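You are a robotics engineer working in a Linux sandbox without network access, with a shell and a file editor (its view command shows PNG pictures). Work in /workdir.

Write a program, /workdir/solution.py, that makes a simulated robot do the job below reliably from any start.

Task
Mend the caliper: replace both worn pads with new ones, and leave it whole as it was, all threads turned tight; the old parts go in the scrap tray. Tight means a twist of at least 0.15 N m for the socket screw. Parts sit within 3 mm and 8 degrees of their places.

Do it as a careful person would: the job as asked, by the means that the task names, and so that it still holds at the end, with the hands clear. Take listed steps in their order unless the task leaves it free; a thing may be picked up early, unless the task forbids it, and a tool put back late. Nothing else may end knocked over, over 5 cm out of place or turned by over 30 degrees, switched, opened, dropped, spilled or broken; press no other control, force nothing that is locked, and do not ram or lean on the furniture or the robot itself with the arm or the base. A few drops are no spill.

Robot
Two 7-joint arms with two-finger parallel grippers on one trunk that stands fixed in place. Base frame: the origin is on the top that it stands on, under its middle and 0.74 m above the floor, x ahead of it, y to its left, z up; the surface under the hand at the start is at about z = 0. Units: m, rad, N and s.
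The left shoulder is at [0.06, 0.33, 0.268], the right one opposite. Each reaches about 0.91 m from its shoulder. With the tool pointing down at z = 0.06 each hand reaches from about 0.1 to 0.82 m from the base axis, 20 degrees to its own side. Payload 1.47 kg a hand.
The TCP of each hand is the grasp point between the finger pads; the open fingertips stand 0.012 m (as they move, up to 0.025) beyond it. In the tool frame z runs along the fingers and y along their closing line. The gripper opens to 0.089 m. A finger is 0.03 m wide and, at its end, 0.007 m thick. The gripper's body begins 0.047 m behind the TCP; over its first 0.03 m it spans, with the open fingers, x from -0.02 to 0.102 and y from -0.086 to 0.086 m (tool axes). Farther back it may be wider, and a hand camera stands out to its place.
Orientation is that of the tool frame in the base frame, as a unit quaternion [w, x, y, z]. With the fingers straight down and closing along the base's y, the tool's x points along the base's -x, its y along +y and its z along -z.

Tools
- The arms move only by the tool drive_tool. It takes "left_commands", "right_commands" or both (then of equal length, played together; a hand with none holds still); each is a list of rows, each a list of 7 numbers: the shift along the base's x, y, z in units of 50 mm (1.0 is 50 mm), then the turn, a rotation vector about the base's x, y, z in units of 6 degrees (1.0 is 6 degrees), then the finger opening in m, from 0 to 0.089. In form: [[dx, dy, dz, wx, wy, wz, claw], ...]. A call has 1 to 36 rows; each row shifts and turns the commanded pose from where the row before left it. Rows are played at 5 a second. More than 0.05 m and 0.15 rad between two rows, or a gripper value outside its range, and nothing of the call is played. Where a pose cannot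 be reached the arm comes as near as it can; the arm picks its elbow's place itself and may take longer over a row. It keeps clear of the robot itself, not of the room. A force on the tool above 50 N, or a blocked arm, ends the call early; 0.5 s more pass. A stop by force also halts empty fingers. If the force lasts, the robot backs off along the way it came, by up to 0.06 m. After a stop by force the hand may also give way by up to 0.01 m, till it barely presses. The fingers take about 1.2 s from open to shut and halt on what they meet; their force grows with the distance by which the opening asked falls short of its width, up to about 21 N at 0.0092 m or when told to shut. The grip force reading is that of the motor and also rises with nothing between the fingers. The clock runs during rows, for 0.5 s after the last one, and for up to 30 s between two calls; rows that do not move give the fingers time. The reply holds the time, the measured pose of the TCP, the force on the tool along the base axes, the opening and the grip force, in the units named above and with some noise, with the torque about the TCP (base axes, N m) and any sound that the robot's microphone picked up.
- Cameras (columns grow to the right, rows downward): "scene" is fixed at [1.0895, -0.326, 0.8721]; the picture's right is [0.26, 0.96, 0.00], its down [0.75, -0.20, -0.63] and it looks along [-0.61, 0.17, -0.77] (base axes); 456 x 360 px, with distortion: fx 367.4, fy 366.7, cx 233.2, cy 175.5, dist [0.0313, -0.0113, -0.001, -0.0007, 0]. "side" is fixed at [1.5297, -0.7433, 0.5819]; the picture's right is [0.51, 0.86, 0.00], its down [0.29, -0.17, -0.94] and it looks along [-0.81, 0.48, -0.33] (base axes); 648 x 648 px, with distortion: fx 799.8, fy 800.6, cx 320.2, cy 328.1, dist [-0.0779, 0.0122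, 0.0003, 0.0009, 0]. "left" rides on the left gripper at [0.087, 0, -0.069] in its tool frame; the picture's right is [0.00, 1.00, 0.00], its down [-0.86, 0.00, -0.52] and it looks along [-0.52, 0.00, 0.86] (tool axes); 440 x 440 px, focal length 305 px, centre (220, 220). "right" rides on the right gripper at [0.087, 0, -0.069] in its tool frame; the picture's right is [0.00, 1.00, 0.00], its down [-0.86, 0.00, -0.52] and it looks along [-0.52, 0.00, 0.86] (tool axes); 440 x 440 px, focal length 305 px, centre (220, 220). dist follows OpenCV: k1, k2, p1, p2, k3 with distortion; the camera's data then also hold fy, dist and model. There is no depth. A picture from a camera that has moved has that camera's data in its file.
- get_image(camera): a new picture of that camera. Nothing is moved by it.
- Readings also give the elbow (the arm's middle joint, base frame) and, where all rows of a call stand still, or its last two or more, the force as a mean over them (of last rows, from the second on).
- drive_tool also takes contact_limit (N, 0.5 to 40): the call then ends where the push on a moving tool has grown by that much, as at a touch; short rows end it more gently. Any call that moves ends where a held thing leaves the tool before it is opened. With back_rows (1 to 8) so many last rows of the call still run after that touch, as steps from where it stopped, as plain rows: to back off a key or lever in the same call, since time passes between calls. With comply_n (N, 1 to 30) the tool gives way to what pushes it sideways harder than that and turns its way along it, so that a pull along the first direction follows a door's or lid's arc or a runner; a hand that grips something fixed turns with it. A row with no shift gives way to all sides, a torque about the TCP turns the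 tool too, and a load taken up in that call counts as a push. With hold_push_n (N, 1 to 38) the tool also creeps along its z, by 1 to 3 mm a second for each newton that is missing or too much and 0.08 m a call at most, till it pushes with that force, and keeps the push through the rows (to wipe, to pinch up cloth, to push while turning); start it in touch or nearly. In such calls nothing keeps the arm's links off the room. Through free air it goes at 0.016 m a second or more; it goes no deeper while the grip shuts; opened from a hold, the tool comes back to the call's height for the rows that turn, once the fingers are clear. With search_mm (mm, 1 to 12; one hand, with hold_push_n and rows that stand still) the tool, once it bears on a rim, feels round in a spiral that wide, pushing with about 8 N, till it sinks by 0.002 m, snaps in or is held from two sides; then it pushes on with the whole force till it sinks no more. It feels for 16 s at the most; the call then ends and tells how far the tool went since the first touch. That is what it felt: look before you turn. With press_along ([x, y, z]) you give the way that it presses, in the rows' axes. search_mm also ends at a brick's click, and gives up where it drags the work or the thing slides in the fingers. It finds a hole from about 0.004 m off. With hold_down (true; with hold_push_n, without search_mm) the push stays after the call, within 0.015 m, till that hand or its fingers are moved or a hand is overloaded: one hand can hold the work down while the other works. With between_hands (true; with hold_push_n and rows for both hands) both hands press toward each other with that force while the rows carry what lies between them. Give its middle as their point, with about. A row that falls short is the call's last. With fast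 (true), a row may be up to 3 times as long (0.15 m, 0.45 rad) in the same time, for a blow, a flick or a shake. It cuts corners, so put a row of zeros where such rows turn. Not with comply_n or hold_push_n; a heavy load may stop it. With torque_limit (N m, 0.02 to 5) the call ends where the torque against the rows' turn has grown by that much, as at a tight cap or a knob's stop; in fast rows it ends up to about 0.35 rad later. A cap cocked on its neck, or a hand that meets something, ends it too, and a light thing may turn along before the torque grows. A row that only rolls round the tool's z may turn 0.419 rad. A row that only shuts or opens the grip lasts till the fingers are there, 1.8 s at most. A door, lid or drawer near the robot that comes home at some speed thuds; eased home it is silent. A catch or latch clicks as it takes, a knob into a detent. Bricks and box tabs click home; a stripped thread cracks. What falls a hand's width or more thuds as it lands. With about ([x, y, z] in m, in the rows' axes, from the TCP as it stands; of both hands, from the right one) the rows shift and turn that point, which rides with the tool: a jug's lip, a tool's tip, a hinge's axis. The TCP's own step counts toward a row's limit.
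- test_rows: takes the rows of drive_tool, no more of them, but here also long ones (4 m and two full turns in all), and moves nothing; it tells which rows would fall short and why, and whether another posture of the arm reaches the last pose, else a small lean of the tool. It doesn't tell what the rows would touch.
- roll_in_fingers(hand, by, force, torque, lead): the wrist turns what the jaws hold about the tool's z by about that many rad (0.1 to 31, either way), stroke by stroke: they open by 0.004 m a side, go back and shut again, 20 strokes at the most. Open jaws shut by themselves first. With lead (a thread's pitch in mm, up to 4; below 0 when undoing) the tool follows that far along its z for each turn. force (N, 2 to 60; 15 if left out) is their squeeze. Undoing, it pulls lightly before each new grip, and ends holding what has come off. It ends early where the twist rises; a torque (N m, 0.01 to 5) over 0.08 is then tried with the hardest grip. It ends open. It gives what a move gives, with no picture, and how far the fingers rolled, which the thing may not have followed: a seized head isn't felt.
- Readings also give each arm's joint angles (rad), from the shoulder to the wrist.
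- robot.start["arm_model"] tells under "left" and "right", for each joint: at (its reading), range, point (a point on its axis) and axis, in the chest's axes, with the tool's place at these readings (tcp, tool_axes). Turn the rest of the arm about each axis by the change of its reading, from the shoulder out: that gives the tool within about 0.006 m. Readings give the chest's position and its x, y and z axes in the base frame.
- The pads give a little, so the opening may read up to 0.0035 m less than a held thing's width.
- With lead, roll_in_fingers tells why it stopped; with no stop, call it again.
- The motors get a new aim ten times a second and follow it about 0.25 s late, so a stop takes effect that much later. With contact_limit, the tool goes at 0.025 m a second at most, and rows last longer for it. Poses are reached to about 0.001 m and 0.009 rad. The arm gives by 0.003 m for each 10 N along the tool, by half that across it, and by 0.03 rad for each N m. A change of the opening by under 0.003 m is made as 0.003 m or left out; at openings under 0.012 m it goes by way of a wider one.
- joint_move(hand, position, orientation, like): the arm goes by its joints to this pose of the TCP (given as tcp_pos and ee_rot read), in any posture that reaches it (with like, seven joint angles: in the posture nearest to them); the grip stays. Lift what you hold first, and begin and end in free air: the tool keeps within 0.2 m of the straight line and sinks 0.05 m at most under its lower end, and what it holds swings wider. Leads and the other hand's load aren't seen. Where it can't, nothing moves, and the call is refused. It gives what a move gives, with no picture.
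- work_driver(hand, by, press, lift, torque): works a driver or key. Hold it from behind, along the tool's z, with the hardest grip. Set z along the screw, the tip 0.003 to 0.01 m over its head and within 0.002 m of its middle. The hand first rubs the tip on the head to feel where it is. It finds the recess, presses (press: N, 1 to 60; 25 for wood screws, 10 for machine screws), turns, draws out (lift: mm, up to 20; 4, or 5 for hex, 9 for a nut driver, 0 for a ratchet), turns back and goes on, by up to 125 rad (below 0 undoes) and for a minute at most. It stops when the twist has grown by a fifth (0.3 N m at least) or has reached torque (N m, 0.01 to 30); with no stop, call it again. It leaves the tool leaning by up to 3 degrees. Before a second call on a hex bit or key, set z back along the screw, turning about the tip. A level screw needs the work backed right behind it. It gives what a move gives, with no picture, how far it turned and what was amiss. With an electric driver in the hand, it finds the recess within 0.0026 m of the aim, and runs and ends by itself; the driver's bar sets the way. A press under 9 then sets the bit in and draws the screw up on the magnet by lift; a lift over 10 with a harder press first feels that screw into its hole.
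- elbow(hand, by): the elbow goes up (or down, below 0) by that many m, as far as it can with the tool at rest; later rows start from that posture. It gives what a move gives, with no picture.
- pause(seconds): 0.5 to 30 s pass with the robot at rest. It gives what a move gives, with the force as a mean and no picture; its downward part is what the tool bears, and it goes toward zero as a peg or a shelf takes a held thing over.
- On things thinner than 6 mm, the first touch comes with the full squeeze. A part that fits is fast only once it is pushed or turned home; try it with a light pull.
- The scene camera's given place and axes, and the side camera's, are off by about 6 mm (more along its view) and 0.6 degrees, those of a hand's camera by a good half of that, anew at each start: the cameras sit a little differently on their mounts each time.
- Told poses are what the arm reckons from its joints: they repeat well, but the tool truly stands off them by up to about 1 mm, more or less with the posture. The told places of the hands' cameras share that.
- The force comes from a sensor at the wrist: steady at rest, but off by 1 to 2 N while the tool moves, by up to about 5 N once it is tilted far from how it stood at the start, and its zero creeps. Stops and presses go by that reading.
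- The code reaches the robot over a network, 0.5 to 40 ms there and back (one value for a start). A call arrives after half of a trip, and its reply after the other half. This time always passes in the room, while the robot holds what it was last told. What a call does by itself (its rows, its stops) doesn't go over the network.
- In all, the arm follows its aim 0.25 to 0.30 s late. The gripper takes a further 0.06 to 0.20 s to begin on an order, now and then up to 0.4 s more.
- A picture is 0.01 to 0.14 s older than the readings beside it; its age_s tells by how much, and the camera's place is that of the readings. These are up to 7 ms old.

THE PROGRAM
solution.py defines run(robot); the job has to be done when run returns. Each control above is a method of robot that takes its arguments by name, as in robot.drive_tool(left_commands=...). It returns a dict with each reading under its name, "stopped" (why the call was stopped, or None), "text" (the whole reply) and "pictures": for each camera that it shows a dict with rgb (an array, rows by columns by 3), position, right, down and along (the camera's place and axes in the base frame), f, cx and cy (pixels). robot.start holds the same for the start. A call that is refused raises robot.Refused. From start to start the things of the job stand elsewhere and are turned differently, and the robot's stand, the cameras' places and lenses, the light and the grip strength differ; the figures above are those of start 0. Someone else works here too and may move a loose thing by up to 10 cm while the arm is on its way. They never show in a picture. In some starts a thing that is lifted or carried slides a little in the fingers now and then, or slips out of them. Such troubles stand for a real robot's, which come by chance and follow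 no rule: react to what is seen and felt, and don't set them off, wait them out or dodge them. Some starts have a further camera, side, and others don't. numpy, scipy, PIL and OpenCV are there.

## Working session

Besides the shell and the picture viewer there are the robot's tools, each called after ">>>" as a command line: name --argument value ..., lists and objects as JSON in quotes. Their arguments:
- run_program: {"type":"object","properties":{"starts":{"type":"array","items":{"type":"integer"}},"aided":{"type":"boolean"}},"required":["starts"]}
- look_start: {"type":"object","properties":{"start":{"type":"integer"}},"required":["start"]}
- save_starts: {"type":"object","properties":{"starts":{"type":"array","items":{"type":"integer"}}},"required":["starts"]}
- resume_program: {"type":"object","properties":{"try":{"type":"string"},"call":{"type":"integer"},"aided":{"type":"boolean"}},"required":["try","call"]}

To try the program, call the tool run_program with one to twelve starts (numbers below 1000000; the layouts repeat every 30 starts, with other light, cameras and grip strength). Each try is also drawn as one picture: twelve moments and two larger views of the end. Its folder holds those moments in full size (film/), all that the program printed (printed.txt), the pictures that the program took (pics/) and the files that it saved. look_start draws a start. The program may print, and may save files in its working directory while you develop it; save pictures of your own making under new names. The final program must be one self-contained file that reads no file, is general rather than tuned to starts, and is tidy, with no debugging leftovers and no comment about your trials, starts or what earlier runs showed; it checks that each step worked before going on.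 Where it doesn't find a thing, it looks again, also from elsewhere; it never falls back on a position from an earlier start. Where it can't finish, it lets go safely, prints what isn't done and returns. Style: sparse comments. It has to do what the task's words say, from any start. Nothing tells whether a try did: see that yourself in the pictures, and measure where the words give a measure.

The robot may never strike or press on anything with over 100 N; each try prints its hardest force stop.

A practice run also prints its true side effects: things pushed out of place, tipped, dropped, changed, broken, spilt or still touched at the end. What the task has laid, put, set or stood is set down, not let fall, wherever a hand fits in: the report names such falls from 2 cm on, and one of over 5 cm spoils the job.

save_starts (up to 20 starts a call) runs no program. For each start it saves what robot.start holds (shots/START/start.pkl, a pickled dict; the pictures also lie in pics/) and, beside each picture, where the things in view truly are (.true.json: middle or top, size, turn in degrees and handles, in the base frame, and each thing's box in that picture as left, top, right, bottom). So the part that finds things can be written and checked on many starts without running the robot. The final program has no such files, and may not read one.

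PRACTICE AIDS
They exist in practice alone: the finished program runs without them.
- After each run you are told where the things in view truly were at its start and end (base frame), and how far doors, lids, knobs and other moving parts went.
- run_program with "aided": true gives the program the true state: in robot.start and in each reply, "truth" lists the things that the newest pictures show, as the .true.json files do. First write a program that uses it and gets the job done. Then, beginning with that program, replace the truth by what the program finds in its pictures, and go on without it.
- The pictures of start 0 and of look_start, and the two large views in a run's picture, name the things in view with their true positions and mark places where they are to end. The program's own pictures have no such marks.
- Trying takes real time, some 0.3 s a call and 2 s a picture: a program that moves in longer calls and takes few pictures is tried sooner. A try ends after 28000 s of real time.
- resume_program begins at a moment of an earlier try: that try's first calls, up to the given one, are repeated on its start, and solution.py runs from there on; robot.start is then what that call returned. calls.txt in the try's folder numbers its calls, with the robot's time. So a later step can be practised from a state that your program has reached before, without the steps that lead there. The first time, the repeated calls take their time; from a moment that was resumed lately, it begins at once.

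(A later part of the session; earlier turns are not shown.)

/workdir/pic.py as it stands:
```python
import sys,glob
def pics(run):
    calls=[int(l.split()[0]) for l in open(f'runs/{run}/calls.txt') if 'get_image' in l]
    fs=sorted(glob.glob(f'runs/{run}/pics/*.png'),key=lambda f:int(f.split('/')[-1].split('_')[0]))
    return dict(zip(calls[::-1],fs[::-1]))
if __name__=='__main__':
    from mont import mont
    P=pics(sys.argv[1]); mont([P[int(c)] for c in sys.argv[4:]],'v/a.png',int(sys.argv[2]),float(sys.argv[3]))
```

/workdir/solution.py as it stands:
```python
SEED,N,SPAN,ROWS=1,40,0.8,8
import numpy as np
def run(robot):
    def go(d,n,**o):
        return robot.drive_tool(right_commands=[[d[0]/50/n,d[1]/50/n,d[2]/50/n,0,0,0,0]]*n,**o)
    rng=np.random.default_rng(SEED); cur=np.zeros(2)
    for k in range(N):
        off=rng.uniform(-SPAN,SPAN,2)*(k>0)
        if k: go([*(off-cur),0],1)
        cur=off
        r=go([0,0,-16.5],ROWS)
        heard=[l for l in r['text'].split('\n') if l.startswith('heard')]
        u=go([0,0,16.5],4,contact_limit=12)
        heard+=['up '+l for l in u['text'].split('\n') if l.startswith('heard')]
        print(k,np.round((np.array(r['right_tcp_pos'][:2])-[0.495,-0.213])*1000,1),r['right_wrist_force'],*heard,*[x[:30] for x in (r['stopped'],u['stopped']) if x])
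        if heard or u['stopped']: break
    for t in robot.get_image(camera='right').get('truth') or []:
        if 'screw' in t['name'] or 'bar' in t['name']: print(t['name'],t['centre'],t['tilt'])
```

>>> resume_program --try "085_start318" --call 318 --aided true

```text
start 318: the program ran to its end; ended at 630 s after 3 calls; force stops 0; side effects: cal bar is still touched; picture: runs/088_start318/film.png
truly, at the start (base frame, m): new brake pad middle [0.778, -0.368, 0.04], turned 122.0 degrees; pad spring middle [0.512, -0.195, 0.099], turned 135.0 degrees; new brake pad middle [0.737, -0.394, 0.04], turned 122.0 degrees; pad spring middle [0.478, -0.229, 0.099], turned 135.0 degrees; retaining bar middle [0.495, -0.212, 0.119], turned 135.0 degrees; socket screw middle [0.536, -0.171, 0.114], turned 135.0 degrees; socket screw middle [0.454, -0.253, 0.114], turned 135.0 degrees; worn pad middle [0.511, -0.196, 0.072], turned 135.0 degrees; worn pad middle [0.479, -0.228, 0.072], turned -45.0 degrees; scrap tray top [0.227, -0.066, 0.004], turned 164.0 degrees; brake caliper middle [0.495, -0.212, 0.072], turned 135.0 degrees; leaflet middle [0.299, -0.537, 0.133], turned 121.0 degrees; scrap tray middle [0.227, -0.066, 0.015], turned 164.0 degrees
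truly, at the end (base frame, m): new brake pad middle [0.509, -0.199, 0.072], turned 135.0 degrees; pad spring middle [0.513, -0.196, 0.099], turned 135.0 degrees; new brake pad middle [0.482, -0.226, 0.072], turned -45.0 degrees; pad spring middle [0.478, -0.229, 0.099], turned 135.0 degrees; retaining bar middle [0.494, -0.212, 0.126], turned 135.0 degrees; socket screw middle [0.536, -0.171, 0.122], turned -12.0 degrees; socket screw middle [0.454, -0.253, 0.122], turned -13.0 degrees; worn pad middle [0.266, -0.077, 0.009], turned 74.0 degrees; worn pad middle [0.188, -0.054, 0.009], turned 73.0 degrees; scrap tray top [0.227, -0.066, 0.004], turned 164.0 degrees; brake caliper middle [0.495, -0.212, 0.072], turned 135.0 degrees; scrap tray middle [0.227, -0.066, 0.015], turned 164.0 degrees; pad holder middle [0.758, -0.38, 0.013], turned 122.0 degrees; leaflet middle [0.299, -0.537, 0.133], turned 121.0 degrees; key holder middle [0.68, -0.546, 0.018], turned 157.0 degrees; hex key middle [0.711, -0.559, 0.054], turned 67.0 degrees
0 [0.2 0.8] [-0.3, -0.4, -3.0] stopped in row 4 (right hand):
retaining bar [0.494, -0.212, 0.126] 0
socket screw [0.536, -0.171, 0.122] 0
socket screw [0.454, -0.253, 0.122] 0
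```

```bash
cd /workdir && cat > x1.py <<'EOF'
import numpy as np
def run(robot):
    S={'p':np.array(robot.start['right_tcp_pos'])*1000}; top=S['p'].copy(); aim=top.copy()
    def go(to,n,**o):
        d=to-aim
        r=robot.drive_tool(right_commands=[[d[0]/50/n,d[1]/50/n,d[2]/50/n,0,0,0,0]]*n,**o)
        aim[:]=np.array(r['right_tcp_pos'])*1000 if r['stopped'] else to
        S['heard']+=[l for l in r['text'].split('\n') if l.startswith('heard')]
        return r
    rng=np.random.default_rng(SEED)
    for k in range(N):
        S['heard']=[]
        off=np.r_[rng.uniform(-SPAN,SPAN,2)*(k>0),0]
        if k: go(top+off,1)
        r=go(top+off-[0,0,16.5],ROWS); ups=[]
        for _ in range(5):
            u=go(top+off,8,contact_limit=20)
            if not u['stopped']: break
            ups.append((round(aim[2]-top[2],1).item(),u['right_wrist_force'][2]))
        print(k,np.round(np.array(r['right_tcp_pos'][:2])*1000-top[:2],1),r['right_wrist_force'],*S['heard'],*ups,(r['stopped'] or '')[:90])
        if S['heard'] or u['stopped']: break
    for t in robot.get_image(camera='right').get('truth') or []:
        if 'screw' in t['name'] or 'bar' in t['name']: print(t['name'],t['centre'],t['tilt'])
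EOF
(echo "SEED,N,SPAN,ROWS=1,40,0.8,8"; cat x1.py) > solution.py
```

```text
(no output)
```

>>> resume_program --try "085_start318" --call 318 --aided true

```text
start 318: the program ran to its end; ended at 831 s after 120 calls; force stops 0; side effects: cal bar is still touched; picture: runs/089_start318/film.png
truly, at the start (base frame, m): new brake pad middle [0.778, -0.368, 0.04], turned 122.0 degrees; pad spring middle [0.512, -0.195, 0.099], turned 135.0 degrees; new brake pad middle [0.737, -0.394, 0.04], turned 122.0 degrees; pad spring middle [0.478, -0.229, 0.099], turned 135.0 degrees; retaining bar middle [0.495, -0.212, 0.119], turned 135.0 degrees; socket screw middle [0.536, -0.171, 0.114], turned 135.0 degrees; socket screw middle [0.454, -0.253, 0.114], turned 135.0 degrees; worn pad middle [0.511, -0.196, 0.072], turned 135.0 degrees; worn pad middle [0.479, -0.228, 0.072], turned -45.0 degrees; scrap tray top [0.227, -0.066, 0.004], turned 164.0 degrees; brake caliper middle [0.495, -0.212, 0.072], turned 135.0 degrees; leaflet middle [0.299, -0.537, 0.133], turned 121.0 degrees; scrap tray middle [0.227, -0.066, 0.015], turned 164.0 degrees
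truly, at the end (base frame, m): new brake pad middle [0.509, -0.199, 0.072], turned 135.0 degrees; pad spring middle [0.513, -0.196, 0.099], turned 135.0 degrees; new brake pad middle [0.482, -0.226, 0.072], turned -45.0 degrees; pad spring middle [0.479, -0.228, 0.099], turned 135.0 degrees; retaining bar middle [0.496, -0.211, 0.13], turned 135.0 degrees; socket screw middle [0.543, -0.168, 0.131], turned -40.0 degrees; socket screw middle [0.454, -0.253, 0.122], turned -59.0 degrees; worn pad middle [0.266, -0.077, 0.009], turned 74.0 degrees; worn pad middle [0.188, -0.054, 0.009], turned 73.0 degrees; scrap tray top [0.227, -0.066, 0.004], turned 164.0 degrees; brake caliper middle [0.495, -0.212, 0.072], turned 135.0 degrees; scrap tray middle [0.227, -0.066, 0.015], turned 164.0 degrees; pad holder middle [0.758, -0.38, 0.013], turned 122.0 degrees; leaflet middle [0.299, -0.537, 0.133], turned 121.0 degrees; key holder middle [0.68, -0.546, 0.018], turned 157.0 degrees; hex key middle [0.711, -0.559, 0.054], turned 67.0 degrees
0 [0.3 0.3] [-0.3, -0.4, -3.0] 
1 [-0.7  0.4] [-0.1, -0.5, -3.1] 
2 [-0.3 -0.3] [-0.1, -0.5, -2.9] 
3 [ 0.6 -0.1] [-0.3, -0.1, -1.2] 
4 [ 0.3 -0.8] [0.0, -0.4, -0.9] 
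5 [ 0.7 -0.2] [-0.1, -0.4, -0.9] 
6 [-0.3  0.4] [-0.1, -0.4, 0.7] 
7 [ 0.  -0.3] [-0.3, -0.1, 1.6] 
8 [ 0.2 -0.1] [-0.6, -0.1, 2.5] 
9 [-0.2 -0.3] [-0.3, -0.7, 2.0] 
10 [ 0.7 -0.4] [-1.1, -0.4, 2.7] 
11 [0.3 0.5] [-1.3, -1.1, 2.4] 
12 [0.9 0.4] [-1.4, -0.6, 2.5] 
13 [ 0.6 -0.2] [-0.9, -0.3, 2.9] 
14 [0.  0.5] [-0.9, -0.5, 2.8] 
15 [ 0.4 -0.3] [-0.9, -0.1, 2.8] 
16 [0.7 0.3] [-1.1, -0.8, 2.7] 
17 [0.9 0.6] [-0.8, -0.4, 3.0] 
18 [-0.1  0.1] [-1.0, -0.5, 2.7] 
19 [ 0.6 -0.4] [-1.2, 0.0, 2.9] 
20 [0.9 0.6] [-0.9, -0.2, 2.7] 
21 [ 0.8 -0.1] [-0.9, -0.3, 2.8] 
22 [1.2 0.4] [-1.1, -0.4, 2.9] 
23 [1.1 0.5] [-1.5, -0.1, 2.8] 
24 [0.6 0.3] [-1.0, -0.4, 2.9] 
25 [1.2 0.4] [-1.4, -0.1, 3.1] 
26 [0.  0.8] [-0.9, -0.1, 2.8] 
27 [ 0.9 -0.2] [-1.6, -0.3, 2.8] 
28 [1.5 0.5] [-0.5, 0.2, 3.1] 
29 [1.3 0. ] [-1.3, -0.2, 2.9] 
30 [ 0.9 -0.6] [-1.0, -0.1, 2.8] 
31 [1.7 0.6] [-1.0, -0.3, 2.9] 
32 [1.2 0. ] [-1.1, -0.4, 3.5] 
33 [0.5 0.4] [-0.3, -0.2, 2.7] 
34 [0.8 0. ] [-5.1, -2.8, 1.1] 
35 [ 0.8 -0.2] [-3.7, -1.8, 1.7] 
36 [1.4 0.1] [-5.1, -1.6, 1.3] 
37 [ 1.6 -0.4] [-5.0, -0.8, 1.9] 
38 [1.2 0.2] [-6.0, -2.4, 3.8] 
39 [ 1.4 -0.4] [-7.0, -3.4, 7.1] 
retaining bar [0.496, -0.211, 0.13] 5
socket screw [0.543, -0.168, 0.131] 5
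socket screw [0.454, -0.253, 0.122] 0
```

```bash
cd /workdir && cat > x2.py <<'EOF'
def run(robot):
    robot.drive_tool(right_commands=[[DX/50,DY/50,DZ/50,0,0,0,0]])
    r=robot.drive_tool(right_commands=[[0,0,(-16.5-DZ)/50/ROWS,0,0,0,0]]*ROWS)
    print(r['right_tcp_pos'],r['right_wrist_force'],[l for l in r['text'].split('\n') if l.startswith('heard')],r['stopped'])
EOF
(echo "DX,DY,DZ,ROWS=0.4,0.4,0.5,1"; cat x2.py) > solution.py
```

```text
(no output)
```

>>> resume_program --try "085_start318" --call 318

```text
start 318: the program ran to its end; ended at 628 s after 2 calls; force stops 0; side effects: cal bar is still touched; picture: runs/090_start318/film.png
truly, at the start (base frame, m): new brake pad middle [0.778, -0.368, 0.04], turned 122.0 degrees; pad spring middle [0.512, -0.195, 0.099], turned 135.0 degrees; new brake pad middle [0.737, -0.394, 0.04], turned 122.0 degrees; pad spring middle [0.478, -0.229, 0.099], turned 135.0 degrees; retaining bar middle [0.495, -0.212, 0.119], turned 135.0 degrees; socket screw middle [0.536, -0.171, 0.114], turned 135.0 degrees; socket screw middle [0.454, -0.253, 0.114], turned 135.0 degrees; worn pad middle [0.511, -0.196, 0.072], turned 135.0 degrees; worn pad middle [0.479, -0.228, 0.072], turned -45.0 degrees; scrap tray top [0.227, -0.066, 0.004], turned 164.0 degrees; brake caliper middle [0.495, -0.212, 0.072], turned 135.0 degrees; leaflet middle [0.299, -0.537, 0.133], turned 121.0 degrees; scrap tray middle [0.227, -0.066, 0.015], turned 164.0 degrees
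truly, at the end (base frame, m): new brake pad middle [0.509, -0.199, 0.072], turned 135.0 degrees; pad spring middle [0.513, -0.196, 0.099], turned 135.0 degrees; new brake pad middle [0.482, -0.226, 0.072], turned -45.0 degrees; pad spring middle [0.478, -0.229, 0.099], turned 135.0 degrees; retaining bar middle [0.496, -0.212, 0.122], turned 135.0 degrees; socket screw middle [0.536, -0.171, 0.122], turned -12.0 degrees; socket screw middle [0.454, -0.253, 0.122], turned 29.0 degrees; worn pad middle [0.266, -0.077, 0.009], turned 74.0 degrees; worn pad middle [0.188, -0.054, 0.009], turned 73.0 degrees; scrap tray top [0.227, -0.066, 0.004], turned 164.0 degrees; brake caliper middle [0.495, -0.212, 0.072], turned 135.0 degrees; scrap tray middle [0.227, -0.066, 0.015], turned 164.0 degrees; pad holder middle [0.758, -0.38, 0.013], turned 122.0 degrees; leaflet middle [0.299, -0.537, 0.133], turned 121.0 degrees; key holder middle [0.68, -0.546, 0.018], turned 157.0 degrees; hex key middle [0.711, -0.559, 0.054], turned 67.0 degrees
[0.4956, -0.2124, 0.142] [-1.4, -1.6, -2.8] [] None
```

```bash
cd /workdir && (echo "DX,DY,DZ,ROWS=0.4,0.4,25,1"; cat x2.py) > solution.py
```

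```text
(no output)
```

>>> resume_program --try "085_start318" --call 318

```text
start 318: the program ran to its end; ended at 628 s after 2 calls; force stops 0; side effects: cal bar is still touched; picture: runs/091_start318/film.png
truly, at the start (base frame, m): new brake pad middle [0.778, -0.368, 0.04], turned 122.0 degrees; pad spring middle [0.512, -0.195, 0.099], turned 135.0 degrees; new brake pad middle [0.737, -0.394, 0.04], turned 122.0 degrees; pad spring middle [0.478, -0.229, 0.099], turned 135.0 degrees; retaining bar middle [0.495, -0.212, 0.119], turned 135.0 degrees; socket screw middle [0.536, -0.171, 0.114], turned 135.0 degrees; socket screw middle [0.454, -0.253, 0.114], turned 135.0 degrees; worn pad middle [0.511, -0.196, 0.072], turned 135.0 degrees; worn pad middle [0.479, -0.228, 0.072], turned -45.0 degrees; scrap tray top [0.227, -0.066, 0.004], turned 164.0 degrees; brake caliper middle [0.495, -0.212, 0.072], turned 135.0 degrees; leaflet middle [0.299, -0.537, 0.133], turned 121.0 degrees; scrap tray middle [0.227, -0.066, 0.015], turned 164.0 degrees
truly, at the end (base frame, m): new brake pad middle [0.509, -0.199, 0.072], turned 135.0 degrees; pad spring middle [0.513, -0.196, 0.099], turned 135.0 degrees; new brake pad middle [0.482, -0.226, 0.072], turned -45.0 degrees; pad spring middle [0.478, -0.229, 0.099], turned 135.0 degrees; retaining bar middle [0.496, -0.212, 0.123], turned 135.0 degrees; socket screw middle [0.536, -0.171, 0.122], turned -14.0 degrees; socket screw middle [0.454, -0.253, 0.122], turned -25.0 degrees; worn pad middle [0.266, -0.077, 0.009], turned 74.0 degrees; worn pad middle [0.188, -0.054, 0.009], turned 73.0 degrees; scrap tray top [0.227, -0.066, 0.004], turned 164.0 degrees; brake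 caliper middle [0.495, -0.212, 0.072], turned 135.0 degrees; scrap tray middle [0.227, -0.066, 0.015], turned 164.0 degrees; pad holder middle [0.758, -0.38, 0.013], turned 122.0 degrees; leaflet middle [0.299, -0.537, 0.133], turned 121.0 degrees; key holder middle [0.68, -0.546, 0.018], turned 157.0 degrees; hex key middle [0.711, -0.559, 0.054], turned 67.0 degrees
[0.4959, -0.2124, 0.143] [-0.3, -0.4, -3.1] [] None
```

```bash
cd /workdir && (echo "DX,DY,DZ,ROWS=-0.7,-1.3,0,8"; cat x2.py) > solution.py
```

```text
(no output)
```

>>> resume_program --try "085_start318" --call 318

```text
start 318: the program ran to its end; ended at 629 s after 2 calls; force stops 0; side effects: cal bar is still touched; picture: runs/092_start318/film.png
truly, at the start (base frame, m): new brake pad middle [0.778, -0.368, 0.04], turned 122.0 degrees; pad spring middle [0.512, -0.195, 0.099], turned 135.0 degrees; new brake pad middle [0.737, -0.394, 0.04], turned 122.0 degrees; pad spring middle [0.478, -0.229, 0.099], turned 135.0 degrees; retaining bar middle [0.495, -0.212, 0.119], turned 135.0 degrees; socket screw middle [0.536, -0.171, 0.114], turned 135.0 degrees; socket screw middle [0.454, -0.253, 0.114], turned 135.0 degrees; worn pad middle [0.511, -0.196, 0.072], turned 135.0 degrees; worn pad middle [0.479, -0.228, 0.072], turned -45.0 degrees; scrap tray top [0.227, -0.066, 0.004], turned 164.0 degrees; brake caliper middle [0.495, -0.212, 0.072], turned 135.0 degrees; leaflet middle [0.299, -0.537, 0.133], turned 121.0 degrees; scrap tray middle [0.227, -0.066, 0.015], turned 164.0 degrees
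truly, at the end (base frame, m): new brake pad middle [0.509, -0.199, 0.072], turned 135.0 degrees; pad spring middle [0.513, -0.196, 0.099], turned 135.0 degrees; new brake pad middle [0.482, -0.226, 0.072], turned -45.0 degrees; pad spring middle [0.478, -0.229, 0.099], turned 135.0 degrees; retaining bar middle [0.495, -0.213, 0.122], turned 135.0 degrees; socket screw middle [0.536, -0.171, 0.122], turned -12.0 degrees; socket screw middle [0.454, -0.253, 0.122], turned -21.0 degrees; worn pad middle [0.266, -0.077, 0.009], turned 74.0 degrees; worn pad middle [0.188, -0.054, 0.009], turned 73.0 degrees; scrap tray top [0.227, -0.066, 0.004], turned 164.0 degrees; brake caliper middle [0.495, -0.212, 0.072], turned 135.0 degrees; scrap tray middle [0.227, -0.066, 0.015], turned 164.0 degrees; pad holder middle [0.758, -0.38, 0.013], turned 122.0 degrees; leaflet middle [0.299, -0.537, 0.133], turned 121.0 degrees; key holder middle [0.68, -0.546, 0.018], turned 157.0 degrees; hex key middle [0.711, -0.559, 0.054], turned 67.0 degrees
[0.4949, -0.2137, 0.1423] [0.8, 0.3, -1.9] [] None
```

```bash
cd /workdir && (echo "DX,DY,DZ,ROWS=-0.7,-1.3,0,1"; cat x2.py) > solution.py
```

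```text
(no output)
```

>>> resume_program --try "085_start318" --call 318

```text
start 318: the program ran to its end; ended at 628 s after 2 calls; force stops 0; side effects: cal bar is still touched; picture: runs/093_start318/film.png
truly, at the start (base frame, m): new brake pad middle [0.778, -0.368, 0.04], turned 122.0 degrees; pad spring middle [0.512, -0.195, 0.099], turned 135.0 degrees; new brake pad middle [0.737, -0.394, 0.04], turned 122.0 degrees; pad spring middle [0.478, -0.229, 0.099], turned 135.0 degrees; retaining bar middle [0.495, -0.212, 0.119], turned 135.0 degrees; socket screw middle [0.536, -0.171, 0.114], turned 135.0 degrees; socket screw middle [0.454, -0.253, 0.114], turned 135.0 degrees; worn pad middle [0.511, -0.196, 0.072], turned 135.0 degrees; worn pad middle [0.479, -0.228, 0.072], turned -45.0 degrees; scrap tray top [0.227, -0.066, 0.004], turned 164.0 degrees; brake caliper middle [0.495, -0.212, 0.072], turned 135.0 degrees; leaflet middle [0.299, -0.537, 0.133], turned 121.0 degrees; scrap tray middle [0.227, -0.066, 0.015], turned 164.0 degrees
truly, at the end (base frame, m): new brake pad middle [0.509, -0.199, 0.072], turned 135.0 degrees; pad spring middle [0.513, -0.196, 0.099], turned 135.0 degrees; new brake pad middle [0.482, -0.226, 0.072], turned -45.0 degrees; pad spring middle [0.478, -0.229, 0.099], turned 135.0 degrees; retaining bar middle [0.495, -0.213, 0.122], turned 135.0 degrees; socket screw middle [0.536, -0.171, 0.122], turned -25.0 degrees; socket screw middle [0.454, -0.253, 0.122], turned -21.0 degrees; worn pad middle [0.266, -0.077, 0.009], turned 74.0 degrees; worn pad middle [0.188, -0.054, 0.009], turned 73.0 degrees; scrap tray top [0.227, -0.066, 0.004], turned 164.0 degrees; brake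 caliper middle [0.495, -0.212, 0.072], turned 135.0 degrees; scrap tray middle [0.227, -0.066, 0.015], turned 164.0 degrees; pad holder middle [0.758, -0.38, 0.013], turned 122.0 degrees; leaflet middle [0.299, -0.537, 0.133], turned 121.0 degrees; key holder middle [0.68, -0.546, 0.018], turned 157.0 degrees; hex key middle [0.711, -0.559, 0.054], turned 67.0 degrees
[0.4949, -0.214, 0.1424] [0.6, 0.1, -2.3] [] None
```

```bash
cd /workdir && cp final_v4.py solution.py && cmp solution.py runs/085_start326/solution.py && echo same && python3 pic.py 085_start317 6 0.55 126 144 151 155 444 464 467 471 475 478 481 491 && cp v/a.png v/b.png && python3 pic.py 085_start321 6 0.55 186 195 197 200 203 211 213 215 224 233 242 244 && python3 -c "
from PIL import Image; import numpy as np
Image.fromarray(np.vstack([np.array(Image.open(f'v/{k}.png').convert('RGB')) for k in 'ba'])).save('v/a.png')"; grep -n "#" solution.py | cut -c1-150; grep -nE "open\(|pickle|truth|trace|print\(" solution.py; head -22 solution.py
```

```text
same
20:# ---------------------------------------------------------------- poses
121:# ---------------------------------------------------------------- shapes (mm)
161:# bounds of hue (degrees), saturation and brightness against the bench's
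227:# x runs along the pads and y along the bar; the origin is on the bench
256:# origin at the tip; the handle lies along x, across the shaft's flats
300:# ---------------------------------------------------------------- pictures
437:            # grey is no sign of a steel part, but any other colour tells against one
556:# ---------------------------------------------------------------- the arm
755:# ---------------------------------------------------------------- finding things and getting about
773:# how each thing looks at the start: shape, then the tint, height and width of its boldest patch, and its symmetry
816:        # a key that has slipped out may still stand in a screw
1075:# ---------------------------------------------------------------- picking and placing
1101:    # leaning one way, the handle hides the shaft from the camera
1305:            # seen from far behind, the key's handle hides the very edges that would tell against a fit
1331:            # the loose screws tug at the bar as they find their holes, so it passes that height briskly
1376:# ---------------------------------------------------------------- parts that have gone astray
1378:# pairs of faces to pinch: their middle (mm), the axis across them, their distance (mm) and a cost
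1393:# the ways to lie; the key can also stand on its tip and one end of its handle
1398:# the angles from upright to let go at on the way back to upright, the best first
1697:# ---------------------------------------------------------------- screws
1928:# ---------------------------------------------------------------- the job
2073:            print(f'Could not {name}: {trouble}.')
2076:    print(f'Not done: {", ".join(undone)}.' if undone else 'Both pads are replaced and both screws are tight.')
"""Replaces both brake pads of a caliper: screws, bar, springs and pads out, then all back in."""
import copy
import itertools
from collections import namedtuple
from contextlib import suppress
from functools import cache, cached_property, partial

import cv2
import numpy as np
from scipy.ndimage import label
from scipy.optimize import least_squares
from scipy.spatial.transform import Rotation

X, Y, Z = np.eye(3)
MM = 0.001
rad = np.radians
norm = np.linalg.norm


# ---------------------------------------------------------------- poses

def turn(vector):
```

View /workdir/v/a.png

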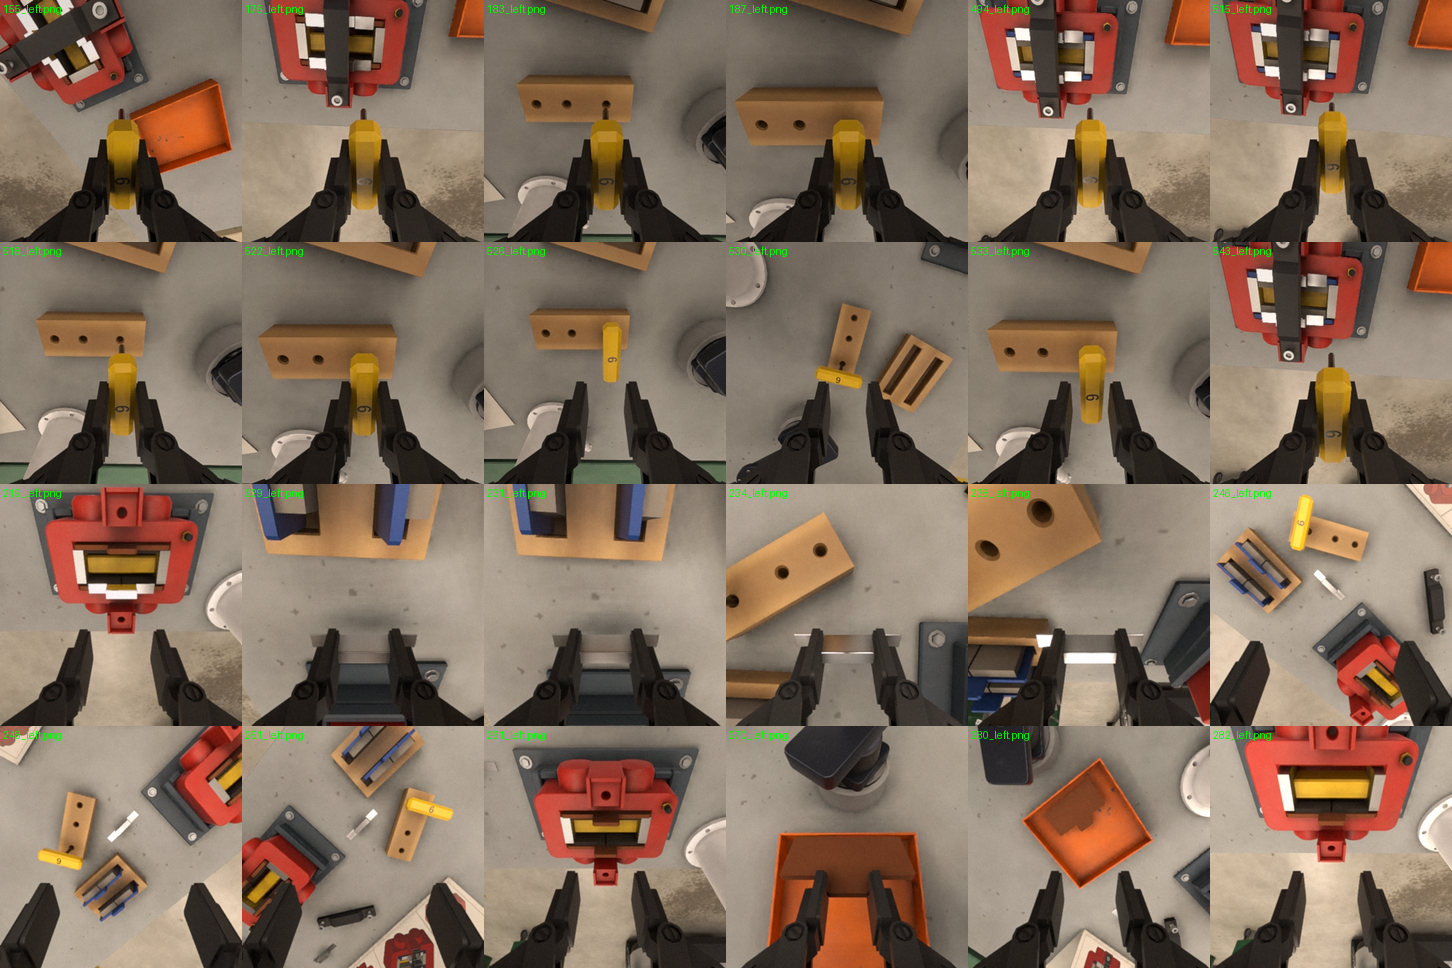

